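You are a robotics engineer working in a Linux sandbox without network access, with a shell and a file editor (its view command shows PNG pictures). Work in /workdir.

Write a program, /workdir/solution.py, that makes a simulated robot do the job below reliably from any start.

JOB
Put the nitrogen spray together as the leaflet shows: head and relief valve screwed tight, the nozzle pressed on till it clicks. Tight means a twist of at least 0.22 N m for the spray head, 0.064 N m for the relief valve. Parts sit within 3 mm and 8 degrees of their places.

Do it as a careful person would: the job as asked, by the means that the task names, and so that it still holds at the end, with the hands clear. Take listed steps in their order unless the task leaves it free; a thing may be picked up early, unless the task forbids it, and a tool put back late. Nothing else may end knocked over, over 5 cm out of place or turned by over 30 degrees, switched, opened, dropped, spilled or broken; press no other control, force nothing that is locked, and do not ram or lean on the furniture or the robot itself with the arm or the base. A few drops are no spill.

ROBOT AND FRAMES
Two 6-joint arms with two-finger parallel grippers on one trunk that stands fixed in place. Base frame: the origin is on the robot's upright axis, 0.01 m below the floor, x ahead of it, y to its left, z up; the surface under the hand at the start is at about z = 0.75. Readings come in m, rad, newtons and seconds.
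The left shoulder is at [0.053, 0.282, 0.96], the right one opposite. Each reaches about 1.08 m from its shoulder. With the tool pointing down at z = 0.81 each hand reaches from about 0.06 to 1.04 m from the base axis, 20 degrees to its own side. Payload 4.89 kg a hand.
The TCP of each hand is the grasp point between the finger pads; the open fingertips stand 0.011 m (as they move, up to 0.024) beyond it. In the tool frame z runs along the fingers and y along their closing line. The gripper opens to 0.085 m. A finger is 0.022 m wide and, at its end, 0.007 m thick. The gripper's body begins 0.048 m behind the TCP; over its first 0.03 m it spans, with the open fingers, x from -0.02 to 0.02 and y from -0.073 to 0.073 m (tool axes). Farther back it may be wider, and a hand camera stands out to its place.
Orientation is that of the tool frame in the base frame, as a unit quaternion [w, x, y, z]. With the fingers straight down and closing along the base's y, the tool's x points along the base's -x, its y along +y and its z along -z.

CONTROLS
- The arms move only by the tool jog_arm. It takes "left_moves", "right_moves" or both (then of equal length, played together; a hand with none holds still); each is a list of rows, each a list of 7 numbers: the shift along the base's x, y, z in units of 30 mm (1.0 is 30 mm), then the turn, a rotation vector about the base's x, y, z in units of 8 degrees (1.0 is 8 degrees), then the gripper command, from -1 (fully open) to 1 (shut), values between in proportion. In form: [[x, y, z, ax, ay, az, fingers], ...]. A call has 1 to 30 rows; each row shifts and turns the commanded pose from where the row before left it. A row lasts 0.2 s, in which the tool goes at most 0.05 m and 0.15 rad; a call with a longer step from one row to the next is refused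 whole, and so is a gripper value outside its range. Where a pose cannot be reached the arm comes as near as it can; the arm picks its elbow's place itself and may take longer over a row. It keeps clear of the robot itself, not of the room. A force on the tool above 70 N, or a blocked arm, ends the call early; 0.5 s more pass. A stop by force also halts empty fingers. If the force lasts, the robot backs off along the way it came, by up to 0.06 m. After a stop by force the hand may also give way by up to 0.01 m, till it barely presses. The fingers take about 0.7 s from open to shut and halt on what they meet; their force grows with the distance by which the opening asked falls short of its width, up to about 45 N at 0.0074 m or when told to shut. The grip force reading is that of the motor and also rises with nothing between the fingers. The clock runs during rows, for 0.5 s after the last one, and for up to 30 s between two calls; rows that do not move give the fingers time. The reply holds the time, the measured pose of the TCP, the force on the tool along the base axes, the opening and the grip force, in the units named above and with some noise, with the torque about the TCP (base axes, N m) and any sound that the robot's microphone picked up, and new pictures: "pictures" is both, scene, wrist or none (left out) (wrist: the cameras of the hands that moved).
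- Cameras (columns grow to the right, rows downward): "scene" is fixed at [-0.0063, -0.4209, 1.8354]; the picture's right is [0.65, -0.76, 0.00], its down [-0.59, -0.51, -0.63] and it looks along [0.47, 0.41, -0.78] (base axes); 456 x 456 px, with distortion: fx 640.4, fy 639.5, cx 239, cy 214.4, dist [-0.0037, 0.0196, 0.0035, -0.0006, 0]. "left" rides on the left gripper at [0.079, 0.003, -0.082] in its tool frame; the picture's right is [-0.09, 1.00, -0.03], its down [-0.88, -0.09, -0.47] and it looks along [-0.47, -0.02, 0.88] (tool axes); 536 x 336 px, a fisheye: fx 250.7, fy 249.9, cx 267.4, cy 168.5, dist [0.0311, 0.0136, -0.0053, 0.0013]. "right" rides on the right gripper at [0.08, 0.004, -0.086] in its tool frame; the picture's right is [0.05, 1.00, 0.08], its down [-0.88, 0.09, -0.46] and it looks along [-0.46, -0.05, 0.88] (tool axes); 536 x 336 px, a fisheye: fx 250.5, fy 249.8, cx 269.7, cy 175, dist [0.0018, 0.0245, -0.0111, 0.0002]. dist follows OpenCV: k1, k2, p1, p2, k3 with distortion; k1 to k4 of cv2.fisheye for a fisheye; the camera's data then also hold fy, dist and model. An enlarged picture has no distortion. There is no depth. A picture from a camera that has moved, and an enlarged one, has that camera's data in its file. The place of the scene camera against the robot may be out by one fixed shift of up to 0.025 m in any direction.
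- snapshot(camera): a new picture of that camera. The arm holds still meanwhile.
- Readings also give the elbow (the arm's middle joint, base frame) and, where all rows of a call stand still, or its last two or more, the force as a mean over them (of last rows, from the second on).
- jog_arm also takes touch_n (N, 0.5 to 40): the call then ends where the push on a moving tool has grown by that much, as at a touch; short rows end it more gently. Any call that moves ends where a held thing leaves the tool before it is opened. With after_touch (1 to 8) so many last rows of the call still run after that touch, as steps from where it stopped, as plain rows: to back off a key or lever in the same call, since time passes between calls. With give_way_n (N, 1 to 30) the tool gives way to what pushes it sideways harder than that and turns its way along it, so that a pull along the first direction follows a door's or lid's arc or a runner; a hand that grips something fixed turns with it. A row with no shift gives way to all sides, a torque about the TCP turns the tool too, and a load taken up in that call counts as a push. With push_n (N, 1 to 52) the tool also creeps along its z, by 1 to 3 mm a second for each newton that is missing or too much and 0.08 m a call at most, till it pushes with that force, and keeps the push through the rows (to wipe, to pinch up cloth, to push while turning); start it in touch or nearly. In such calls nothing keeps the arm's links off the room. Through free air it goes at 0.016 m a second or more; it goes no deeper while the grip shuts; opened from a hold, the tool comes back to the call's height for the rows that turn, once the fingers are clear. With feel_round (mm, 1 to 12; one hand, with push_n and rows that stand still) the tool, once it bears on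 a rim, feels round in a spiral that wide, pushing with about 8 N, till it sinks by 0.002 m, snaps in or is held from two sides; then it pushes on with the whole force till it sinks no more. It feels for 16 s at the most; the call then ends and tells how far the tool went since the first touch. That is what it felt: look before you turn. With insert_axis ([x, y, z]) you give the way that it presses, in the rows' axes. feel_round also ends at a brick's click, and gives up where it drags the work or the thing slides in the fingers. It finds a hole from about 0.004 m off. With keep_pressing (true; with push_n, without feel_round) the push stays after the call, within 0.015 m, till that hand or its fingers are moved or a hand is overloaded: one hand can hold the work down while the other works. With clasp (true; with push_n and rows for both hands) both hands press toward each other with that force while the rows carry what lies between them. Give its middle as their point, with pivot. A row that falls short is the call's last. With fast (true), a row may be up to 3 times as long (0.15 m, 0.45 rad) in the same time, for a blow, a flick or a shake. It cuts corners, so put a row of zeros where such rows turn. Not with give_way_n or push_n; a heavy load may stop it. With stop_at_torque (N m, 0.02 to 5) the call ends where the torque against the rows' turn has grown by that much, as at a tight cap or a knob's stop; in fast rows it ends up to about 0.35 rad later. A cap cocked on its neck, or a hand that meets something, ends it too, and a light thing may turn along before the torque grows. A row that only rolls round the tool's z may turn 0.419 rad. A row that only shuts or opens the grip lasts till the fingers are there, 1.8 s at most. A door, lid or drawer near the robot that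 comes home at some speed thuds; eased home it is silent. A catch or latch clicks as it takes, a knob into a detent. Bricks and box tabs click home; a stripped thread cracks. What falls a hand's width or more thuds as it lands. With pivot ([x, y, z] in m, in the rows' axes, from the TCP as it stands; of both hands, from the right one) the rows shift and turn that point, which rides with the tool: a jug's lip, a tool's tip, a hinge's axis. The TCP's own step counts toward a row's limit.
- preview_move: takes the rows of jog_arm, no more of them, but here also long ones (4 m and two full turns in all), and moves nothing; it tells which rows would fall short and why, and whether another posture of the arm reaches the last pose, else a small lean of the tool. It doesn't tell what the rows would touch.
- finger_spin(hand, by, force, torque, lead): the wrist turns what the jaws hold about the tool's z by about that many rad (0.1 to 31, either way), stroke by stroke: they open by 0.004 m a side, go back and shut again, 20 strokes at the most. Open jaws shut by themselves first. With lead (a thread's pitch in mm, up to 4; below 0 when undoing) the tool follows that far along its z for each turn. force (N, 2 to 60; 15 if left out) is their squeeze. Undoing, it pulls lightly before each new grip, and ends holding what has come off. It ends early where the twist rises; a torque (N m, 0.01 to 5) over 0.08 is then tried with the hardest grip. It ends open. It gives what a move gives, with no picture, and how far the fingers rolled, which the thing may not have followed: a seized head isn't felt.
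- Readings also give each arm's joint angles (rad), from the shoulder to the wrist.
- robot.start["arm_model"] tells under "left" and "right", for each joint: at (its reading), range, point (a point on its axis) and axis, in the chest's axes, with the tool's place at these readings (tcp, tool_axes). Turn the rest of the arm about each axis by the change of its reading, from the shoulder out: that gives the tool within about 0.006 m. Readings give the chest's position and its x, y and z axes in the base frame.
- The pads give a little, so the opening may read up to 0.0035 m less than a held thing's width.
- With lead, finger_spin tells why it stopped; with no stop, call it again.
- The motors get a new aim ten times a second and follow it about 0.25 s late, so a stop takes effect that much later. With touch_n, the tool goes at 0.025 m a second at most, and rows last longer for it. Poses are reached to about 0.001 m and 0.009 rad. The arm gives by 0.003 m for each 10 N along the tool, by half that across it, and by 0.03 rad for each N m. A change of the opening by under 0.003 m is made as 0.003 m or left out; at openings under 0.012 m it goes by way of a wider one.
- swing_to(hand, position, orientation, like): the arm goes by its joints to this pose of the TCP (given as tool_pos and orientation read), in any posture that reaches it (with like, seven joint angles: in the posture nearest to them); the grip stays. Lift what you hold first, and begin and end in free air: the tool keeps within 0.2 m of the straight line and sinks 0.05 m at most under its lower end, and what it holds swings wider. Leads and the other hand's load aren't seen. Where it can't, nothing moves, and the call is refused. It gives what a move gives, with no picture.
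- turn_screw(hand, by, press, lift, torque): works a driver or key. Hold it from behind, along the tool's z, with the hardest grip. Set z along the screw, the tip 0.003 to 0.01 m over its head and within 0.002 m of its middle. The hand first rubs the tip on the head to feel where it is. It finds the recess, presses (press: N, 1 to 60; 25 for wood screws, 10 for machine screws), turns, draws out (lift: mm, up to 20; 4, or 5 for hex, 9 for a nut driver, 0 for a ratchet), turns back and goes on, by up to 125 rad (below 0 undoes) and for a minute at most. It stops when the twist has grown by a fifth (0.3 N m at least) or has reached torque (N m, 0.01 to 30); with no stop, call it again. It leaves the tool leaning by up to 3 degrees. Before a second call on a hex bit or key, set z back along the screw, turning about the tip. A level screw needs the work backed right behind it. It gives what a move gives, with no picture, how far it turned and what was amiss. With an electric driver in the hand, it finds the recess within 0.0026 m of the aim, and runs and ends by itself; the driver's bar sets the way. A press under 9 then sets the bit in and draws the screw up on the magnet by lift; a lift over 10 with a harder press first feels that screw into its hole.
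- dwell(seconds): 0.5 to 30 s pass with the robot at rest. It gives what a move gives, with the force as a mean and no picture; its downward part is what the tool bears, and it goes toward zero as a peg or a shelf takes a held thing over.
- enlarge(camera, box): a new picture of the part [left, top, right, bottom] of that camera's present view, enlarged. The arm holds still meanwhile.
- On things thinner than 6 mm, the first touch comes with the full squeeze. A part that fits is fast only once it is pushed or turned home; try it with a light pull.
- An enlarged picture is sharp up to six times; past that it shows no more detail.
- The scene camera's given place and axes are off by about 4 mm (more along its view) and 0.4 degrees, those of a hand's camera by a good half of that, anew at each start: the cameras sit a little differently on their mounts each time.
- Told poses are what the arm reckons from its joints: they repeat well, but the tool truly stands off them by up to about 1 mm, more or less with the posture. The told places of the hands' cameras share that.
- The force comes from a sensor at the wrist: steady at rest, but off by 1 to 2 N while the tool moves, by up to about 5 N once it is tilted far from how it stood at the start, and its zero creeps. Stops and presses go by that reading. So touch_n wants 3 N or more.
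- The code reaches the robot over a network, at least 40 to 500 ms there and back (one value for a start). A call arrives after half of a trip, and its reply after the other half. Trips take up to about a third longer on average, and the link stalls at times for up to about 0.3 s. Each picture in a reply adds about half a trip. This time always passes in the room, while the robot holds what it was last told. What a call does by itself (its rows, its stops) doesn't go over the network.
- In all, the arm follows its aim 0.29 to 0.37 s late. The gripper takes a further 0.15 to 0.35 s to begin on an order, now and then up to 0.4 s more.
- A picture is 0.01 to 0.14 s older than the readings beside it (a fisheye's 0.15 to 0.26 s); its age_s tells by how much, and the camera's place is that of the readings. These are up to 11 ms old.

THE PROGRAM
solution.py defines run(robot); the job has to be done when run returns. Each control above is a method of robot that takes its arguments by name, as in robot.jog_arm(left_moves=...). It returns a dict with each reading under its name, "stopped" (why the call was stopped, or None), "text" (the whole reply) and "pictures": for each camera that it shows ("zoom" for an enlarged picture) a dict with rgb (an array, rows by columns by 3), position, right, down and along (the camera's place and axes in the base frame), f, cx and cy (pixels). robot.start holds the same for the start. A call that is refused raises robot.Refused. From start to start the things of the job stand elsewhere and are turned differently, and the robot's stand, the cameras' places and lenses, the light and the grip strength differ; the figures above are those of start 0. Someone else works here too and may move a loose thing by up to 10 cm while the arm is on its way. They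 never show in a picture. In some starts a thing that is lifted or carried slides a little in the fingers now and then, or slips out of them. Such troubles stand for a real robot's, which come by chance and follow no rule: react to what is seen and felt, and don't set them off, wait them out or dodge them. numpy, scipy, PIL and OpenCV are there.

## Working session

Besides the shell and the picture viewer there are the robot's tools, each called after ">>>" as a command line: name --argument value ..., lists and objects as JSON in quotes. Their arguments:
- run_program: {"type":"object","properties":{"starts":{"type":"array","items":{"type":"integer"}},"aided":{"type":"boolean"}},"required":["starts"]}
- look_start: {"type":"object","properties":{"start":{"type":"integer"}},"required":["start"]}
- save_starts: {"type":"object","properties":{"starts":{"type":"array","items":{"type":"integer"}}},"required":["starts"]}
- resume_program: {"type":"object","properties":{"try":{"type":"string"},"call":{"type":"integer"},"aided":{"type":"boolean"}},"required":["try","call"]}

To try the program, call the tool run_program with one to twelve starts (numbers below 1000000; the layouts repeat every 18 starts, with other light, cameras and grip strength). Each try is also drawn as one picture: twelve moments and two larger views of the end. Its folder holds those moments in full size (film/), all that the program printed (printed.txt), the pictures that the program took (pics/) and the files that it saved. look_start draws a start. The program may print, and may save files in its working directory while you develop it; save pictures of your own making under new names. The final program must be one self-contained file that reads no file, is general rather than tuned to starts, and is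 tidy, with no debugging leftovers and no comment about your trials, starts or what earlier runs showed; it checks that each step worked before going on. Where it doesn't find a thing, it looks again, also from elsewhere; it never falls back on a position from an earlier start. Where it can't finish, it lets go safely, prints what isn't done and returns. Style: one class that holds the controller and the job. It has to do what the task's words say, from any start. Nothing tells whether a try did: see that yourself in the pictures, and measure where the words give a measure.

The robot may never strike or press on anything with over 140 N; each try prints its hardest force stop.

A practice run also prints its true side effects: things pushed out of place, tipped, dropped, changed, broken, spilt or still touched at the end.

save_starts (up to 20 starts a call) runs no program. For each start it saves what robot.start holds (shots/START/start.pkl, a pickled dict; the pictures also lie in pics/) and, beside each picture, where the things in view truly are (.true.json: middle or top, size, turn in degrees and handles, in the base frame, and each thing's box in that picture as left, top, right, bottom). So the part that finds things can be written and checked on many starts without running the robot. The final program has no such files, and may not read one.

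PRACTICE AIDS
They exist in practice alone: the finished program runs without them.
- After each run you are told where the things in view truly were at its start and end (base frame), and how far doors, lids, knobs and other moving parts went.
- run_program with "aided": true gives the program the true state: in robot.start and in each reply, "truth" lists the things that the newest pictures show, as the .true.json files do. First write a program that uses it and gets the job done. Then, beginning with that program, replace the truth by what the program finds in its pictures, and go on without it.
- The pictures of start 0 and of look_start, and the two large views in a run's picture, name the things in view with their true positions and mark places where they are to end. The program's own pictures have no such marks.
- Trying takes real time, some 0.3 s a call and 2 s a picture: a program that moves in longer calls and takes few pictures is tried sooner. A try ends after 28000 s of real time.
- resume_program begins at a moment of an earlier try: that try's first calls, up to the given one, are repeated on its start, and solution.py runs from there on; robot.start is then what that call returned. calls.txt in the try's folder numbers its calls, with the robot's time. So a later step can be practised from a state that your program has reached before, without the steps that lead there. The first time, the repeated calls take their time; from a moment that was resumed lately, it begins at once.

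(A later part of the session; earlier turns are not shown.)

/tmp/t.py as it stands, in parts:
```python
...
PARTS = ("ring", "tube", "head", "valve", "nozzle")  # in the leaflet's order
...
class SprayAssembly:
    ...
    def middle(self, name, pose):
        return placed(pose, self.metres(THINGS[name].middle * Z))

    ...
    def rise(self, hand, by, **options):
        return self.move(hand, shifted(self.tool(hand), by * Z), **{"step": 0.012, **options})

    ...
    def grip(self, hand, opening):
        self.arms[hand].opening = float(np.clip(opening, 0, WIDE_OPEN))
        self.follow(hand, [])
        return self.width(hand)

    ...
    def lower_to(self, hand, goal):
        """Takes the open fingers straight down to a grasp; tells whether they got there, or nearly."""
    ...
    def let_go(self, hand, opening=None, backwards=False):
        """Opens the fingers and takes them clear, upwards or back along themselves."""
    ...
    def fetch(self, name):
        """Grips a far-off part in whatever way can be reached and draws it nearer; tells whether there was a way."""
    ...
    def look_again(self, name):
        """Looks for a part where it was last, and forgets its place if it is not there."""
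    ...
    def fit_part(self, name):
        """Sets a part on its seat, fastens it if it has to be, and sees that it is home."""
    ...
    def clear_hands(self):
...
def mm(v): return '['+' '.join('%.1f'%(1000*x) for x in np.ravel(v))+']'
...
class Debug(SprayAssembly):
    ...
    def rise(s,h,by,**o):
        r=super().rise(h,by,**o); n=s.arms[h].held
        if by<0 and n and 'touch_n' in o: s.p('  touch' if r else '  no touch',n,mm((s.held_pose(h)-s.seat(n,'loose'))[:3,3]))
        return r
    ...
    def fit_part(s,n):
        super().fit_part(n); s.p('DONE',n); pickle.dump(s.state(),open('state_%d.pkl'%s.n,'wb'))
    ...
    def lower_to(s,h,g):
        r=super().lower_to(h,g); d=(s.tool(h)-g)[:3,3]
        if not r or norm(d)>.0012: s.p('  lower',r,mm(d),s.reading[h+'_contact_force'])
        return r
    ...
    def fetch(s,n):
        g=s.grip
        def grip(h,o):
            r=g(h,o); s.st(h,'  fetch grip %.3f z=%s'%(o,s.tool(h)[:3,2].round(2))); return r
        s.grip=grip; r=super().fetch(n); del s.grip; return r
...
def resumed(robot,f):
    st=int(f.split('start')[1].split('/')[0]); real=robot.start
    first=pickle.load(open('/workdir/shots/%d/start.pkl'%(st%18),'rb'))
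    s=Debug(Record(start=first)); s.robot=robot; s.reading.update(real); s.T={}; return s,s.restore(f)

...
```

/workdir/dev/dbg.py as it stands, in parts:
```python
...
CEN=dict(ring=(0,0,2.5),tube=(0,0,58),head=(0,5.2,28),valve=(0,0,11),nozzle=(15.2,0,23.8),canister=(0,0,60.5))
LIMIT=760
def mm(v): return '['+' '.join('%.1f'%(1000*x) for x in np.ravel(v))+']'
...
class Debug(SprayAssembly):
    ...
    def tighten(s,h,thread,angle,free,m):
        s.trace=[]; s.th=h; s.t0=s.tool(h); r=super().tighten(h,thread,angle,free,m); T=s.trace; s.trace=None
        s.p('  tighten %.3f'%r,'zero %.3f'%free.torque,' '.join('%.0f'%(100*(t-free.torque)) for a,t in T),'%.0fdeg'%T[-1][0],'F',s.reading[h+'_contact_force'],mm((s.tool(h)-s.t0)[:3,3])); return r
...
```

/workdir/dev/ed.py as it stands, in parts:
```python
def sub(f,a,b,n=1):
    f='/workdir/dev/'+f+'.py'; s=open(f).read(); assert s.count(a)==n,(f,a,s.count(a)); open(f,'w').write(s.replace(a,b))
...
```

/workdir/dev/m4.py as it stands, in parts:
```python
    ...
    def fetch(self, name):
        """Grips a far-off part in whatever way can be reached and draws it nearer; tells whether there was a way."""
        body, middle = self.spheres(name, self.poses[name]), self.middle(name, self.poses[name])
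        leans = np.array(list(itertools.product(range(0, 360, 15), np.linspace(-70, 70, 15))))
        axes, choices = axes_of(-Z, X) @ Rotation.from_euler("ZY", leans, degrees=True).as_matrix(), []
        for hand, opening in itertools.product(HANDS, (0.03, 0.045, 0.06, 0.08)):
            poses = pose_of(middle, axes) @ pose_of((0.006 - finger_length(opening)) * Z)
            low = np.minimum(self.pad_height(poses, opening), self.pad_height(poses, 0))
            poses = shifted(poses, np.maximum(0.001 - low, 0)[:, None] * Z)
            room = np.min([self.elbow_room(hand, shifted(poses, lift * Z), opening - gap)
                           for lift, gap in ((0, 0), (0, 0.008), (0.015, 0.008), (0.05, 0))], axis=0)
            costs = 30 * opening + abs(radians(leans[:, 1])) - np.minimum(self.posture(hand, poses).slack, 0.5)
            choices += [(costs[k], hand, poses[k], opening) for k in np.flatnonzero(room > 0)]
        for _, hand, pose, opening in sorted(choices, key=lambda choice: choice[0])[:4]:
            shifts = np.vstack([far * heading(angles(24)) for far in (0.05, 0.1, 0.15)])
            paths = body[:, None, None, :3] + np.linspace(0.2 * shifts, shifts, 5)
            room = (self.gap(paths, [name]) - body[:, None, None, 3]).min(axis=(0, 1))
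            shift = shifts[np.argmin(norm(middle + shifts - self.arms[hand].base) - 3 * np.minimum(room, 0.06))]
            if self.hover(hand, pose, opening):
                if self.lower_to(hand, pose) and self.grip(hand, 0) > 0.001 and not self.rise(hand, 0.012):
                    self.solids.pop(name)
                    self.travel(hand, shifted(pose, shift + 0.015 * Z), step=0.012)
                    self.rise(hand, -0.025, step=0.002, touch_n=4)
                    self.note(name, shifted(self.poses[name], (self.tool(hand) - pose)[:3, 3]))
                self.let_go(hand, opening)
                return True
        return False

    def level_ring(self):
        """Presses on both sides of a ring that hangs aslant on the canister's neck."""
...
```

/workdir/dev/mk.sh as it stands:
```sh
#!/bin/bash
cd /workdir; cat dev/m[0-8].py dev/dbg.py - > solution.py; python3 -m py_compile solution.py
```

```bash
cd /workdir; cat dev/m5.py dev/m9.py; cat dev/mc.py dev/o.sh dev/off.py dev/ed.py
```

```text
    # ---------------------------------------------------------------- screwing and pressing

    def crown(self, name):
        """Tool pose that grips a seated part from above, and the openings at which it holds and clears it."""
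        width, front, opening = self.metres(THINGS[name].crown)
        pose = self.poses[name]
        return pose_of(pose[:3, 3] + (front + finger_length(width)) * Z, axes_of(-Z, pose[:3, 0])), width, opening

    def strokes(self, name, hand, count, first=0.0):
        """So many grips evenly round a seated part, and how far each can be turned back and on: 0 if barred."""
        pose, _, opening = self.crown(name)
        poses = spun(pose, first + angles(72))
        order = np.argsort(self.posture(hand, poses).roll)
        room = np.min([self.elbow_room(hand, shifted(poses[order], lift * Z), opening, [name])
                       for lift in (0, 0.045)], axis=0)
        barred = np.flatnonzero(np.pad(room <= 0, 1, constant_values=True)) - 1
        places = np.argsort(order)[::72 // count]
        back = places - barred[np.searchsorted(barred, places, "right") - 1] - 1
        on = barred[np.searchsorted(barred, places)] - places - 1
        return poses[::72 // count], *radians(5) * np.maximum([back, on], 0)

    def take_hold(self, name, hand, pose, readings=1):
        """Grips a seated part from above; gives the tool's load just before, or None if it did not get the part."""
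        _, width, opening = self.crown(name)
        hold = inv(self.poses[name]) @ pose
        if norm((self.tool(hand) - pose)[:3, 3]) < 0.006:
            there = not self.move(hand, pose, rest=4)
        else:
            there = self.hover(hand, pose, opening, 0.04)
        if (there and self.track_canister([self.zoom(hand, self.poses[name][:3, 3], 0.1)])
                and self.lower_to(hand, self.poses[name] @ hold)):
            free = self.load(hand, readings)
            if self.close_on(hand, width):
                return free
        return None

    def turn_with(self, name, hand, before):
        """Notes that a seated part has turned with the tool since that stood at the given pose."""
        turn = np.diff(self.posture(hand, np.array([before, self.tool(hand)])).roll)[0]
        pitch = self.metres(THINGS[name].thread.pitch) if name != "nozzle" else 0
        sunk = min(pitch * turn / (2 * pi), (self.poses[name] - self.seat(name, "home"))[2, 3])
        self.note(name, shifted(spun(self.poses[name], -turn), -sunk * Z))
        self.count_as_fitted(name)

    def run_down(self, hand, thread, angle, free):
        """Turns the gripped part briskly; tells whether it met resistance."""
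        rows = int(angle / radians(5)) + 1
        for steps in np.array_split(np.full(rows, angle / rows), rows // 24 + 1):
            stopped = self.follow(hand, spun(self.tool(hand), np.cumsum([0, 0, 0, *steps])), rest=3,
                                  push_n=thread.push, stop_at_torque=thread.snug)
            if stopped or self.load(hand).torque - free.torque > thread.snug + 0.04:
                return True
        return False

    def tighten(self, hand, thread, angle, free, wanted):
        """Turns the gripped part in small steps till it bears the torque wanted; gives the most that it surely bore."""
        self.follow(hand, [], rest=5, push_n=thread.final_push)
        torques, borne = [0, 0], 0
        for _ in range(int(angle / thread.step)):
            self.follow(hand, [spun(self.tool(hand), thread.step)], rest=0, push_n=thread.final_push)
            torques.append(self.load(hand).torque - free.torque)
            borne = max(borne, torques[-1] - TORQUE_NOISE, np.mean(torques[-3:]) - TORQUE_NOISE / 2)
            if borne > wanted:
                break
        return borne

    def screw(self, name):
        """Turns a seated part down, stroke by stroke, till it is tight; tells whether it got tight.

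        The hand bears down all the while, so that the canister's foot does not turn on the board.
        """
        thread, grips = THINGS[name].thread, (2, pi / 2) if name == "head" else (72,)
        hand = max(self.nearer_first(self.poses[name][:3, 3]),
                   key=lambda hand: min(self.strokes(name, hand, 72)[2].max(), 5))
        snug, tight, wanted = False, False, 1.6 * thread.tight
        for _ in range(16):
            poses, _, room = self.strokes(name, hand, *grips)
            if room.max() < radians(20):
                raise RuntimeError(f"there is no room to turn the {name}")
            free = self.take_hold(name, hand, poses[room.argmax()], 6 if snug else 1)
            if not free:
                break
            before = self.tool(hand)
            if snug:
                borne = self.tighten(hand, thread, min(room.max(), 12 * thread.step), free, wanted)
                snug, tight, wanted = borne > thread.tight / 3, borne > wanted, (wanted + 1.1 * thread.tight) / 2
            else:
                snug = self.run_down(hand, thread, room.max(), free)
            self.turn_with(name, hand, before)
            self.ease(hand, free)
            self.grip(hand, self.crown(name)[2])
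            if tight:
                break
        self.let_go(hand, self.crown(name)[2])
        return tight

    def press(self, name):
        """Turns the seated nozzle to point away from the valve and presses it on; tells whether it clicked."""
        wanted = wrap(bearing(self.poses[name][:3, 0]) - bearing(self.seat(name, "home")[:3, 0]))
        choices = [(abs(turn - wanted) + 0.2 * rank + 0.02 * self.effort(hand, [pose])[0], hand, pose, turn)
                   for rank, hand in enumerate(self.nearer_first(self.poses[name][:3, 3]))
                   for pose, back, on in zip(*self.strokes(name, hand, 2)) if back + on
                   for turn in [np.clip(wanted, -back, on)]]
        if not choices:
            raise RuntimeError(f"there is no room to press the {name} on")
        _, hand, pose, turn = min(choices, key=lambda choice: choice[0])
        free = self.take_hold(name, hand, pose)
        if free:
            before = self.tool(hand)
            self.move(hand, spun(before, turn), step=0.012, push_n=8)
            self.turn_with(name, hand, before)
            for push in (20, 35, 52):
                self.follow(hand, [], rest=8, push_n=push)
                if "snap" in self.news:
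                    break
            self.note(name, shifted(self.poses[name], (self.tool(hand) - before)[2, 3] * Z))
            self.ease(hand, free)
        self.let_go(hand, self.crown(name)[2])
        return "snap" in self.news

    # ---------------------------------------------------------------- the job

    def is_home(self, name):
        turn = turn_between(self.poses[name], self.seat(name, "home"))[2] if name == "nozzle" else 0
        return name in self.solids and self.is_seated(name, "home") and abs(turn) < radians(4)

    def fit_part(self, name):
        """Sets a part on its seat, fastens it if it has to be, and sees that it is home."""
        fasten = {"head": self.screw, "valve": self.screw, "nozzle": self.press}.get(name)
        for _ in range(4):
            self.mount(name)
            if not fasten:
                return
            fast = fasten(name)
            self.count_as_fitted(name, False)
            self.look_again(name)
            if fast and self.is_home(name):
                self.count_as_fitted(name)
                return
        raise RuntimeError(f"the {name} did not go home")

    def clear_hands(self):
        for hand in HANDS:
            if self.arms[hand].held:
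                self.put_down(hand)
            elif self.arms[hand].opening == 0:
                self.let_go(hand)
        for hand in HANDS:
            self.make_room(hand)
            if not self.park(OTHER[hand]):
                self.rise(OTHER[hand], 0.1, touch_n=8)

    def assemble(self):
        to_do = list(PARTS)
        try:
            self.survey()
            self.draw_canister_near()
            while to_do:
                self.fit_part(to_do[0])
                print(f"The {to_do.pop(0)} is in place.")
        except Exception as trouble:
            print(f"Stopped: {trouble}. Not done: {', '.join(to_do)}.")
        self.clear_hands()


def run(robot):
    SprayAssembly(robot).assemble()
import multiprocessing as mp
F=[f for f in sorted(glob.glob('/workdir/runs/03[01]_start*/0[78]_pick_ring.pkl'))]
def job(k,show=False):
    rng=np.random.default_rng(k); t=time.time()
    s,V,d=load(F[k%len(F)][14:-4]); m=mocked(s); L=[]; s.p=lambda *a:L.append(' '.join(str(x)[:60] for x in a)); s.st=lambda h,t:L.append(t)
    for h in HANDS: s.rise(h,.1); s.park(h)
    sh=rng.uniform(-.04,.04,3)*[1,1.5,0]
    for n in list(s.poses): s.note(n,shifted(s.poses[n],sh))
    s.leaflet[:,3]+=s.leaflet[:,:3]@sh
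    for n in PARTS[1:]: s.solids.pop(n,None)
    for name in PARTS[1:]:
        body=s.spheres(name,np.eye(4))
        while True:
            rise=radians(THINGS[name].rests[0]); a=rng.uniform(0,2*pi)
            xy=[rng.uniform(-.2,.21),rng.uniform(.03,.13) if name in('head','tube') else rng.uniform(-.15,.02),0]
            P=pose_of(placed(s.poses['board'],np.array(xy)),axes_of(np.cos(rise)*heading(a)+np.sin(rise)*Z,heading(a+pi/2)*rng.choice([1,-1]))); P=shifted(P,P[:3,3]-s.middle(name,P))
            pts=placed(P,body[:,:3]); P=shifted(P,(s.floor-s.height(pts*(1-Z)+s.floor*Z)-pts[:,2]+body[:,3]).max()*Z)
            if (s.gap(placed(P,body[:,:3]),[name])-body[:,3]).min()>(.005 if name in('head','tube') else .014) and s.overreach(s.middle(name,P)+.03*Z)<.018: break
        s.note(name,P)
    done=0; err=''
    try:
        s.draw_canister_near()
        for n in PARTS: m.turn=0; s.fit_part(n); done+=1
    except RuntimeError as e:
        b=s.spheres(n,s.poses[n]); err='%s at %s g%.0f o%.0f can %s'%(e,mm(placed(inv(s.poses['board']),s.middle(n,s.poses[n]))[:2]),1000*(s.gap(b[:,:3],[n])-b[:,3]).min(),1000*s.overreach(s.middle(n,s.poses[n])+.03*Z),s.poses['canister'][:2,3].round(2))
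    except Exception: err=traceback.format_exc(limit=-2)
    if show: print('\n'.join(L)); return s
    return k,err,sum('put down' in l for l in L),sum('shove to' in l for l in L),sum('no route' in l for l in L),round(time.time()-t)
def mc(ks):
    R=[]
    with mp.Pool(2) as p:
        for r in p.imap_unordered(job,ks):
            R.append(r)
            if r[1] or r[2]>5 or r[5]>40: print(*r,flush=True)
    print(len(R),'runs',sum(bool(r[1]) for r in R),'failed',sum(r[3]>0 for r in R),'shoved',np.bincount([r[2] for r in R]))
#!/bin/bash
cd /workdir; cat dev/m[0-8].py dev/dbg.py dev/off.py - > /tmp/t.py; mkdir -p /tmp/off; cd /tmp/off; OMP_NUM_THREADS=1 OPENBLAS_NUM_THREADS=1 python3 /tmp/t.py

import glob,sys
def load(pat):
    f=glob.glob('/workdir/runs/'+pat+'*.pkl')[0][14:]; st=int(f.split('start')[1].split('/')[0])
    s=Debug(Record(start=pickle.load(open('/workdir/shots/%d/start.pkl'%(st%18),'rb')))); d=s.restore(f); S=d.get('st',d); s.reading.update(S['reading']); s.T=S['T']
    V=[Record(**{**v,'rgb':np.float32(cv2.imdecode(v['rgb'],1))}) for v in d.get('views',[])]
    return s,V,d
def tile(ims,n,f='a'):
    ims=list(ims)
    while len(ims)%n: ims.append(ims[0]*0)
    cv2.imwrite(f'/workdir/view/{f}.png',np.vstack([np.hstack(ims[i:i+n]) for i in range(0,len(ims),n)])[...,::-1])
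class Mock:
    """kinematic stand-in: no vision"""
    Refused=KeyboardInterrupt
    def __init__(m,s): m.s=s; m.turn=0; m.closing=False; m.w=0
    def jog_arm(m,**a):
        s=m.s; h='left' if 'left_moves' in a else 'right'; P=s.tool(h); r=dict(stopped=None,text='left',time_s=s.reading['time_s']+1)
        for row in a[h+'_moves']:
            assert norm(np.array(row[:3]))*.03<.05 and norm(np.array(row[3:6]))*radians(8)<.15,row
            P=pose_of(P[:3,3]+.03*np.array(row[:3]),turned(radians(8)*np.array(row[3:6]))@P[:3,:3])
            if 'push_n' in a: m.turn-=row[5]*8
            if 'stop_at_torque' in a and m.turn>700: r['stopped']='torque grew'; break
        q=Rotation.from_matrix(P[:3,:3]).as_quat(); w=(1-row[6])/2*.085
        m.w=m.w if w==0 and (s.arms[h].held or m.closing or s.reading[h+'_gripper_width']==m.w) else (m.w if w else 1e-4)
        r.update({h+'_tool_pos':P[:3,3],h+'_orientation':[q[3],*q[:3]],h+'_gripper_width':w or m.w,h+'_contact_force':[0,0,a.get('push_n',0)],h+'_wrist_torque':[0,0,max(m.turn-700,0)*.02*(w==0)]})
        if a.get('push_n')==35: r['text']='heard: snap'; r[h+'_tool_pos']=P[:3,3]-.0062*Z
        return r
def mocked(s):
    m=s.robot=Mock(s); s.zoom=lambda *a: Record(hand=a[0]); s.dump=lambda *a,**k:''; s.track_canister=lambda v,n=1:Record(views=v,too_high=0)
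    def fit(n,p,*a,**k): f=Record(pose=p,match=.9); s.fits.append((n,f,True)); return f
    s.fit=fit; s.belief=lambda *a:.9; s.close_views=lambda *a:[1,2]; co=s.close_on
    def close_on(h,w):
        m.w=w; m.closing=True; r=co(h,w); m.closing=False; return r
    pd=s.put_down
    def put_down(h): n=s.arms[h].held; pd(h); s.note(n,shifted(s.poses[n],.006*Z))
    s.put_down=put_down; s.close_on=close_on; s.p=lambda *a: print(s.n,*[str(x)[:150] for x in a]); s.tr=lambda *a:0; s.state=lambda:0
    return m
def sub(f,a,b,n=1):
    f='/workdir/dev/'+f+'.py'; s=open(f).read(); assert s.count(a)==n,(f,a,s.count(a)); open(f,'w').write(s.replace(a,b))
def redef(f,name,new):
    import re
    f='/workdir/dev/'+f+'.py'; s=open(f).read()
    m=re.search(r'^( *)def '+name+r'\(.*?(?=^\1(def |# -|@|[A-Z#])|\Z)',s,re.S|re.M); assert m,name
    tail=m.group(0)[len(m.group(0).rstrip('\n')):]
    open(f,'w').write(s[:m.start()]+(new.strip('\n')+tail if new else '')+s[m.end():])
```

```bash
cd /workdir/dev; sed -i 's/^    trace=None$/    trace=None; dz=None/' dbg.py; (cat mc.py; echo "mc([231,230,263,379,386,394]+list(range(50)))") | timeout 570 ./o.sh 2>&1 | tail -8 | cut -c1-200
```

```text
12 the valve could not be set on its seat at [22.0 -131.8] g52 o-2 can [0.79 0.01] 1 0 0 14
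56 runs 1 failed 3 shoved [18 20 14  4]
```

```bash
cd /workdir/dev; (cat mc.py; echo "job(12,True)") | timeout 570 ./o.sh 2>&1 | tail -40 | cut -c1-160
```

```text
  fetch grip 0.000 z=[ 0.13 -0.48 -0.87]
  fetch grip 0.045 z=[ 0.13 -0.48 -0.87]
  dislodged [0.8768 0.0283 0.7451]
 True m 0.90 alt 0.00 at [0.877 0.028 0.745] ax [1.   0.02 0.  ] err [-27.6 -24.5 
DISLODGE valve
  fetch grip 0.045 z=[ 0.13 -0.48 -0.87]
  fetch grip 0.000 z=[ 0.13 -0.48 -0.87]
  fetch grip 0.045 z=[ 0.13 -0.48 -0.87]
  dislodged [0.8768 0.0283 0.7451]
 True m 0.90 alt 0.00 at [0.877 0.028 0.745] ax [1.   0.02 0.  ] err [-27.6 -24.5 
DISLODGE valve
  fetch grip 0.045 z=[ 0.13 -0.48 -0.87]
  fetch grip 0.000 z=[ 0.13 -0.48 -0.87]
  fetch grip 0.045 z=[ 0.13 -0.48 -0.87]
  dislodged [0.8768 0.0283 0.7451]
 True m 0.90 alt 0.00 at [0.877 0.028 0.745] ax [1.   0.02 0.  ] err [-27.6 -24.5 
DISLODGE valve
  fetch grip 0.045 z=[ 0.13 -0.48 -0.87]
  fetch grip 0.000 z=[ 0.13 -0.48 -0.87]
  fetch grip 0.045 z=[ 0.13 -0.48 -0.87]
  dislodged [0.8768 0.0283 0.7451]
 True m 0.90 alt 0.00 at [0.877 0.028 0.745] ax [1.   0.02 0.  ] err [-27.6 -24.5 
DISLODGE valve
  fetch grip 0.045 z=[ 0.13 -0.48 -0.87]
  fetch grip 0.000 z=[ 0.13 -0.48 -0.87]
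  fetch grip 0.045 z=[ 0.13 -0.48 -0.87]
  dislodged [0.8768 0.0283 0.7451]
 True m 0.90 alt 0.00 at [0.877 0.028 0.745] ax [1.   0.02 0.  ] err [-27.6 -24.5 
DISLODGE valve
  fetch grip 0.045 z=[ 0.13 -0.48 -0.87]
  fetch grip 0.000 z=[ 0.13 -0.48 -0.87]
  fetch grip 0.045 z=[ 0.13 -0.48 -0.87]
  dislodged [0.8768 0.0283 0.7451]
 True m 0.90 alt 0.00 at [0.877 0.028 0.745] ax [1.   0.02 0.  ] err [-27.6 -24.5 
DISLODGE valve
  fetch grip 0.045 z=[ 0.13 -0.48 -0.87]
  fetch grip 0.000 z=[ 0.13 -0.48 -0.87]
  fetch grip 0.045 z=[ 0.13 -0.48 -0.87]
  dislodged [0.8768 0.0283 0.7451]
 True m 0.90 alt 0.00 at [0.877 0.028 0.745] ax [1.   0.02 0.  ] err [-27.6 -24.5 
```

```bash
cd /workdir; grep -n "" runs/042_start36/log.txt | sed -n 8,30p | cut -c1-220; sed -n 100,120p runs/042_start36/calls.txt | cut -c1-120; cat dev/t3.py dev/t4.py
```

```text
8:  74  209s 06_inspect_tube True m 0.96 alt 0.46 at [0.788 0.047 0.754] ax [-0.89 -0.41  0.18]
9:  80  224s 07_inspect_ring True m 0.99 alt 0.00 at [0.614 0.172 0.765] ax [0.   0.01 1.  ]
10:  87  241s 08_pick_ring True left tilt 90 cam -0.0 open 28 m 0.95 moved [0.0 -0.2 0.0] w 0.0099 50.3
11:  92  252s 09_aim_ring None can [0.39, 0.44, 0.99] [1.5 0.7] part [0.62] [0.8 -0.7 -0.8] 1.1deg
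12: 101  269s   touch ring [0.5 -0.0 16.5]
13: 110  289s 10_inspect_ring True m 0.98 alt 0.40 at [0.611 0.028 0.871] ax [0.33 0.15 0.93]
14: 116  300s 11_inspect_ring True m 0.97 alt 0.00 at [0.611 0.028 0.871] ax [0.32 0.15 0.93]
15: 122  312s 12_inspect_ring True m 0.97 alt 0.00 at [0.611 0.028 0.871] ax [0.32 0.15 0.93]
16: 128  324s 13_inspect_ring True m 0.97 alt 0.00 at [0.611 0.028 0.871] ax [0.32 0.15 0.93]
17: 134  336s 14_inspect_ring True m 0.97 alt 0.00 at [0.611 0.028 0.871] ax [0.32 0.15 0.93]
18: 140  347s 15_inspect_ring True m 0.97 alt 0.00 at [0.611 0.028 0.871] ax [0.32 0.15 0.93]
19: 146  359s 16_inspect_ring True m 0.97 alt 0.00 at [0.611 0.028 0.871] ax [0.32 0.15 0.93]
20: 152  370s 17_inspect_ring True m 0.98 alt 0.00 at [0.611 0.028 0.871] ax [0.32 0.15 0.93]
21: 158  382s 18_inspect_ring True m 0.98 alt 0.00 at [0.611 0.028 0.871] ax [0.32 0.15 0.93]
22: 164  394s 19_inspect_ring True m 0.97 alt 0.00 at [0.611 0.028 0.871] ax [0.32 0.16 0.93]
23: 170  406s 20_inspect_ring True m 0.98 alt 0.00 at [0.611 0.028 0.871] ax [0.32 0.15 0.93]
24: 176  418s 21_inspect_ring True m 0.98 alt 0.00 at [0.611 0.028 0.871] ax [0.32 0.15 0.93]
25: 177  425s END cpu 24
100 267.0 s jog_arm
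101 268.8 s jog_arm
102 270.6 s jog_arm
103 272.8 s jog_arm
104 277.5 s jog_arm
105 280.6 s jog_arm
106 281.1 s enlarge
107 284.2 s jog_arm
108 284.8 s enlarge
109 288.6 s jog_arm
110 289.0 s enlarge
111 292.6 s jog_arm
112 293.0 s enlarge
113 296.7 s jog_arm
114 297.2 s enlarge
115 300.5 s jog_arm
116 301.0 s enlarge
117 304.2 s jog_arm
118 304.7 s enlarge
119 308.3 s jog_arm
120 308.8 s enlarge

def run(robot):
    s=Debug(robot)
    try:
        s.survey(); c=s.poses['canister'][:3,3]; real=s.overreach; add=.01-real(c+.25*Z)
        s.tr('canister'); s.overreach=lambda p:real(p)+add; s.overreach=real
        s.p('DRAWN',mm(s.poses['canister'][:3,3]-c),s.err('canister',s.poses['canister']))
        for n in ('nozzle','valve','head','tube','nozzle'):
            p=s.middle(n,s.poses[n]); s.shove(n); q=s.middle(n,s.poses[n]); s.look_again(n); s.p('SHOVED',n,mm(q-p),mm(s.middle(n,s.poses[n])-p),n in s.solids)
        s.clear_hands()
    except Exception: s.p(traceback.format_exc(limit=-2)); print(traceback.format_exc(limit=-2))

class Undo(Debug):
    def undo(s,name,step,push,count):
        grips=(2,pi/2) if name=='head' else (72,)
        hand=max(s.nearer_first(s.poses[name][:3,3]),key=lambda h:min(s.strokes(name,h,*grips)[1].max(),1))
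        poses,back,on=s.strokes(name,hand,*grips)
        free=s.take_hold(name,hand,poses[np.minimum(back,on+1).argmax()],8)
        s.follow(hand,[],rest=5,push_n=push); t0=s.tool(hand); out=[]
        for k in range(count):
            s.follow(hand,[spun(s.tool(hand),radians(step))],rest=0,push_n=push)
            out.append('%.0f'%(-100*(s.load(hand).torque-free.torque)))
        s.p('UNDO',name,' '.join(out)); s.turn_with(name,hand,t0); s.ease(hand,free); s.let_go(hand,s.crown(name)[2])
    def fit_part(s,n):
        super().fit_part(n)
        if n=='head': s.undo(n,-1,45,10); s.count_as_fitted(n,False); super().fit_part(n)
        if n=='nozzle': s.undo('valve',-2,11,16)
def run(robot):
    s=Undo(robot)
    s.assemble()
    s.p('END cpu %.0f'%time.process_time())
```

```bash
cd /workdir/dev; python3 - <<'E'
from ed import *
sub('m4','''draws it nearer; tells whether there was a way."""''','''draws it nearer; tells whether it got it."""''')
sub('m4','''                if self.lower_to(hand, pose) and self.grip(hand, 0) > 0.001 and not self.rise(hand, 0.012):
                    self.solids.pop(name)''','''                got = self.lower_to(hand, pose) and self.grip(hand, 0) > 0.001 and not self.rise(hand, 0.012)
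                if got:
                    self.solids.pop(name)''')
sub('m4','''                self.let_go(hand, opening)
                return True
        return False

    def level_ring''','''                self.let_go(hand, opening)
                return got
        return False

    def level_ring''')
E
cat > t5.py <<'E'

def run(robot):
    s,d=resumed(robot,'042_start36/11_inspect_ring.pkl')
    try:
        s.fit_part('ring')
        for n in ('nozzle','valve','tube','head'):
            p=s.middle(n,s.poses[n]); r=s.fetch(n); q=s.middle(n,s.poses[n]); s.look_again(n); s.p('FETCHED',n,r,mm(q-p),mm(s.middle(n,s.poses[n])-p),n in s.solids)
        for n in PARTS[1:]: s.fit_part(n)
        s.clear_hands()
    except Exception: s.p(traceback.format_exc(limit=-2)); print(traceback.format_exc(limit=-2))
E
./mk.sh < t5.py
```

```text
(no output)
```

>>> resume_program --try "042_start36" --call 110 --aided true

```text
start 36: the program ran to its end; ended at 1384 s after 436 calls; force stops 0; side effects: none; picture: runs/043_start36/film.png
truly, at the start (base frame, m): sealing ring middle [0.613, 0.172, 0.768], turned -94.0 degrees; dip tube middle [0.736, 0.024, 0.765], turned -65.0 degrees; spray head middle [0.711, -0.143, 0.785], turned 67.0 degrees; relief valve middle [0.562, -0.084, 0.766], turned -128.0 degrees; spray nozzle middle [0.539, -0.177, 0.762], turned -11.0 degrees; blue lead middle [0.59, -0.515, 0.753]; spray canister middle [0.61, 0.028, 0.818], turned -95.0 degrees; red lead middle [0.518, -0.483, 0.753]; blue plug middle [0.674, -0.594, 0.756], turned 82.0 degrees; nitrogen spray board middle [0.649, 0.025, 0.804], turned -95.0 degrees; red plug middle [0.535, -0.591, 0.756], turned 163.0 degrees; red plug middle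 [0.491, -0.588, 0.756], turned 154.0 degrees; blue plug middle [0.555, -0.633, 0.756], turned 8.0 degrees; nitrogen spray leaflet middle [0.908, 0.057, 0.876], turned -97.0 degrees
truly, at the end (base frame, m): sealing ring middle [0.614, 0.029, 0.864], turned -116.0 degrees; dip tube middle [0.614, 0.029, 0.838], turned 65.0 degrees; spray head middle [0.616, 0.024, 0.894], turned -162.0 degrees; relief valve middle [0.631, 0.034, 0.923], turned -137.0 degrees; spray nozzle middle [0.583, 0.019, 0.936], turned -162.0 degrees; red plug middle [0.535, -0.591, 0.756], turned 163.0 degrees; red plug middle [0.491, -0.588, 0.756], turned 154.0 degrees; blue lead middle [0.59, -0.515, 0.753]; blue plug middle [0.555, -0.633, 0.756], turned 8.0 degrees; yellow plug middle [0.554, 0.649, 0.756], turned 34.0 degrees; red lead middle [0.518, -0.483, 0.753]; yellow lead middle [0.64, 0.584, 0.756]; blue plug middle [0.674, -0.594, 0.756], turned 82.0 degrees; black lead middle [0.679, 0.562, 0.753]; yellow plug middle [0.592, 0.701, 0.756], turned 30.0 degrees; black plug middle [0.652, 0.672, 0.756], turned 179.0 degrees
```

```bash
cd /workdir; cut -c1-210 runs/043_start36/log.txt | grep -v '^.*  run \|track' | head -90
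```

```text
   0  289s DISLODGE ring
   6  307s   lower False [-0.4 -0.1 16.1] [-0.5, 0.2, 0.6]
   7  310s   dislodged [0.6107 0.0278 0.871 ]
  13  323s 01_inspect_ring True m 0.89 alt 0.00 at [0.609 0.027 0.861] ax [-0.01  0.    1.  ] err [0.0 -0.7 -0.1] tilt 0
  13  323s MOUNTED ring [-1.2 -0.6 0.0] cpu 1
  13  323s DONE ring
  14  326s   fetch grip 0.030 z=[ 0.61 -0.   -0.79] [0.5974 0.0466 1.0349] yaw 137.0 F [1.1, -0.6, -0.8] T [0.07, 0.06, 0.02] w 0.0295 0.0
  18  339s   fetch grip 0.000 z=[ 0. -0. -1.] [ 0.5271 -0.1598  0.7824] yaw -90.0 F [-0.3, 0.4, 1.0] T [-0.06, -0.06, 0.04] w 0.0127 50.2
  22  350s   fetch grip 0.030 z=[ 0.  0. -1.] [ 0.3969 -0.0847  0.7746] yaw -90.0 F [-0.6, 0.8, 1.1] T [-0.08, -0.1, 0.01] w 0.0304 0.2
  30  375s 02_inspect_nozzle True m 0.72 alt 0.00 at [ 0.397 -0.075  0.754] ax [-0.02 -1.   -0.  ] err [-1.1 -0.5 -3.0] tilt 90
  30  375s FETCHED nozzle True [-130.1 74.9 -7.6] [-130.6 75.1 -9.2] True
  32  383s   fetch grip 0.030 z=[-0.01  0.   -1.  ] [0.5497 0.5504 1.1191] yaw -179.8 F [-0.4, 0.0, -0.2] T [0.01, -0.06, 0.01] w 0.0304 0.0
  42  407s   fetch grip 0.000 z=[-0.  0. -1.] [ 0.5624 -0.0831  0.7828] yaw -120.3 F [-0.1, 0.1, -0.5] T [-0.03, -0.09, 0.02] w 0.0177 49.7
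  46  419s   fetch grip 0.030 z=[-0. -0. -1.] [0.4555 0.023  0.7746] yaw -119.7 F [-0.7, 0.3, 0.4] T [-0.04, -0.12, 0.03] w 0.0304 0.0
  53  433s 03_inspect_valve True m 0.83 alt 0.00 at [0.46  0.032 0.759] ax [-0.49 -0.87 -0.03] err [-0.0 0.1 0.3] tilt 92
  53  433s FETCHED valve True [-106.3 106.3 -8.8] [-106.6 105.8 -8.0] True
  54  436s   fetch grip 0.030 z=[ 0.17 -0.3  -0.94] [0.5052 0.0659 0.8934] yaw 119.9 F [-0.2, -0.6, 0.4] T [0.09, -0.04, 0.05] w 0.0304 0.0
  61  454s   fetch grip 0.000 z=[-0.  0. -1.] [0.7304 0.0209 0.7833] yaw -120.3 F [-0.1, 0.5, 0.1] T [-0.11, -0.09, 0.04] w 0.0056 47.5
  62  455s no route left [0.6243 0.1266 0.7979] [0.0136 0.0011]
  64  460s   fetch grip 0.030 z=[-0.    0.01 -1.  ] [0.7309 0.0208 0.7833] yaw -120.3 F [-0.4, 0.7, 0.6] T [-0.1, -0.09, 0.01] w 0.0301 0.1
  71  477s 04_inspect_tube True m 0.95 alt 0.42 at [0.762 0.075 0.76 ] ax [-0.5  -0.86  0.12] err [-0.5 -0.5 -0.2] tilt 83
  71  477s FETCHED tube True [0.6 0.3 0.3] [-0.3 -0.9 1.9] True
  72  481s   fetch grip 0.080 z=[ 0.17 -0.3  -0.94] [0.7562 0.1145 0.8891] yaw -176.7 F [0.0, -0.2, -0.1] T [0.01, -0.04, 0.01] w 0.08 0.0
  76  495s   fetch grip 0.000 z=[-0.  0. -1.] [ 0.7165 -0.1446  0.7822] yaw -74.9 F [-0.8, 1.4, 0.5] T [-0.13, -0.13, 0.02] w 0.0549 49.0
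  80  506s   fetch grip 0.080 z=[ 0. -0. -1.] [ 0.5863 -0.0694  0.7825] yaw -74.9 F [-0.3, 0.9, 0.3] T [-0.11, -0.05, 0.01] w 0.0803 0.0
  88  530s 05_inspect_head True m 0.59 alt 0.24 at [ 0.587 -0.068  0.758] ax [-0.   -0.01  1.  ] err [1.1 1.3 0.3] tilt 0
  88  530s FETCHED head True [-129.7 75.4 0.4] [-129.2 76.2 0.4] True
  96  552s 06_pick_tube True right tilt 48 cam -0.7 open 30 m 0.90 moved [0.4 0.5 0.0] w 0.0127 50.4
 101  567s 07_aim_tube None can [0.96, 0.96, 0.96] [-0.4 0.4] 0.4 part [0.89] [1.4 -1.3 -0.7] 0.3deg
 105  574s 08_aim_tube None can [0.96, 0.98, 0.94] [0.1 -0.1] 0.1 part [0.79] [-0.2 0.2 -0.8] 0.1deg
 114  595s   touch tube [0.5 -0.9 0.9]
 123  615s 09_inspect_tube True m 0.75 alt 0.00 at [0.61  0.029 0.781] ax [ 0. -0.  1.] err [-0.0 -0.3 0.4] tilt 0
 123  615s MOUNTED tube [-0.0 0.9 0.8] cpu 11
 123  615s DONE tube
 130  631s STOP stopped in row 6 (left hand): the held thing left the tool; the commanded pose is now the measured one
 132  636s 10_pick_head False left tilt 90 cam -0.0 open 72 m 0.64 moved [-0.3 -1.1 0.0] w 0.0725 0.0
 139  656s 11_inspect_head True m 0.66 alt 0.00 at [ 0.588 -0.068  0.757] ax [ 0. -0.  1.] err [0.7 1.3 -0.1] tilt 0
 149  684s 12_pick_head True left tilt 90 cam -0.0 open 72 m 0.66 moved [0.1 -1.4 0.0] w 0.0555 49.5
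 153  694s 13_aim_head None can [0.61, 0.75, 0.83] [1.1 1.3] -0.2 part [0.63] [0.8 -0.2 -0.8] 1.0deg
 157  701s 14_aim_head None can [0.61, 0.65, 0.75] [-0.3 -0.2] -0.2 part [0.57, 0.56] [-0.4 0.0 -0.2] 0.5deg
 166  720s   touch head [-0.6 0.0 -1.2]
 175  742s 15_inspect_head True m 0.71 alt 0.00 at [0.61  0.029 0.871] ax [-0.01 -0.    1.  ] err [-0.0 0.2 0.7] tilt 0
 175  742s MOUNTED head [0.0 0.0 -1.9] cpu 14
 225  883s   tighten 0.398 zero 0.022 8 35 44 1deg F [-6.7, 4.0, 45.7] [0.6 -0.3 -2.4]
 235  905s 21_inspect_head True m 0.80 alt 0.00 at [0.612 0.028 0.867] ax [-0.  0.  1.] err [0.5 -0.4 0.8] tilt 0
 235  905s HOME head True [0.0 0.0 -0.5] 156.1
 235  905s   TRUE canister [0.611, 0.029, 0.818] yaw -97.0 tilt 0 [0.758, 0.877]| head [0.613, 0.024, 0.894] yaw -157.0 tilt 0 [0.867, 0.922]|
 235  905s DONE head
 243  927s 22_pick_valve True left tilt 48 cam -0.7 open 36 m 0.77 moved [-0.1 -0.0 0.0] w 0.0177 50.1
 247  940s 23_aim_valve None can [0.47, 0.7, 0.68] [1.5 1.6] -0.4 part [0.66] [-2.2 0.2 1.9] 1.8deg
 251  950s 24_aim_valve None can [0.56, 0.57, 0.72] [-0.0 -0.0] -0.6 part [0.66] [-0.1 0.0 0.3] 2.0deg
 259  966s   touch valve [-0.1 -0.2 0.1]
 268  986s 25_inspect_valve True m 0.80 alt 0.00 at [0.628 0.036 0.915] ax [-0.  0.  1.] err [-0.4 0.1 0.3] tilt 0
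 268  986s MOUNTED valve [-0.1 -0.0 -0.2] cpu 17
 325 1142s   tighten 0.015 zero 0.025 -1 2 2 3 2 1 2 4 2 3 -0 6 3 24deg F [0.9, -0.4, 11.1] [0.0 0.1 -0.2]
 361 1219s   tighten 0.070 zero 0.033 -4 9 10 8 7 7 9 11 8 5 3 5 10 24deg F [-0.3, 0.1, 10.1] [-0.1 -0.4 -1.0]
 377 1244s   tighten 0.082 zero 0.028 -2 10 10 10 6deg F [-1.2, 1.6, 12.2] [0.9 0.0 -0.1]
 387 1262s 33_inspect_valve True m 0.78 alt 0.00 at [0.631 0.034 0.913] ax [0.01 0.02 1.  ] err [-0.2 -0.8 0.5] tilt 0
 387 1262s HOME valve True [-0.1 0.1 0.2] 6.6
 387 1262s   TRUE canister [0.614, 0.029, 0.818] yaw -103.0 tilt 0 [0.758, 0.877]| head [0.615, 0.024, 0.894] yaw -162.0 tilt 0 [0.867, 0.922]| valve [0.631, 0.035, 0.923] yaw -137.0 tilt 0 [0.912, 0.934]|
 387 1262s DONE valve
 395 1284s 34_pick_nozzle True left tilt 48 cam -0.7 open 30 m 0.72 moved [0.7 0.7 0.0] w 0.0127 50.3
 400 1300s 35_aim_nozzle None can [0.55, 0.79, 0.77] [0.5 1.4] 0.2 part [0.73] [0.8 -0.2 -0.1] 8.4deg
 404 1308s 36_aim_nozzle None can [0.71, 0.72, 0.75] [-0.5 -1.1] -0.0 part [0.87] [0.5 -0.2 -0.8] 7.2deg
 408 1319s   touch nozzle [-0.2 -0.1 -2.0]
 417 1339s 37_inspect_nozzle True m 0.83 alt 0.00 at [0.597 0.023 0.917] ax [-0.01  0.    1.  ] err [-0.1 0.0 -0.3] tilt 0
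 417 1339s MOUNTED nozzle [0.0 0.2 -1.9] cpu 20
 417 1339s press: off 17
 426 1362s TEXT ['heard: snap']
 429 1368s pressed True
 435 1378s 39_inspect_nozzle True m 0.83 alt 0.00 at [0.597 0.023 0.912] ax [ 0. -0.  1.] err [0.0 -0.4 -0.3] tilt 0
 435 1378s HOME nozzle True [0.1 -0.0 -0.2] -0.1
 435 1378s   TRUE canister [0.614, 0.029, 0.818] yaw -102.0 tilt 0 [0.758, 0.877]| head [0.616, 0.024, 0.894] yaw -162.0 tilt 0 [0.867, 0.922]| nozzle [0.583, 0.019, 0.936] yaw -162.0 tilt 0 [0.912, 0.96]|
 435 1378s DONE nozzle
```

```bash
cd /workdir/dev; rm -rf bak4; mkdir bak4; cp m?.py dbg.py bak4/; ./mk.sh < t1.py; sed -i 's/^LIMIT=760/LIMIT=1100/' ../solution.py; grep -n '^LIMIT' ../solution.py; tail -8 ../solution.py
```

```text
1710:LIMIT=1100
    first=pickle.load(open('/workdir/shots/%d/start.pkl'%(st%18),'rb'))
    s=Debug(Record(start=first)); s.robot=robot; s.reading.update(real); s.T={}; return s,s.restore(f)

def run(robot):
    s=Debug(robot)
    try: s.assemble()
    except Exception: s.p(traceback.format_exc(limit=-2)); print(traceback.format_exc(limit=-2))
    s.p('END cpu %.0f'%time.process_time())
```

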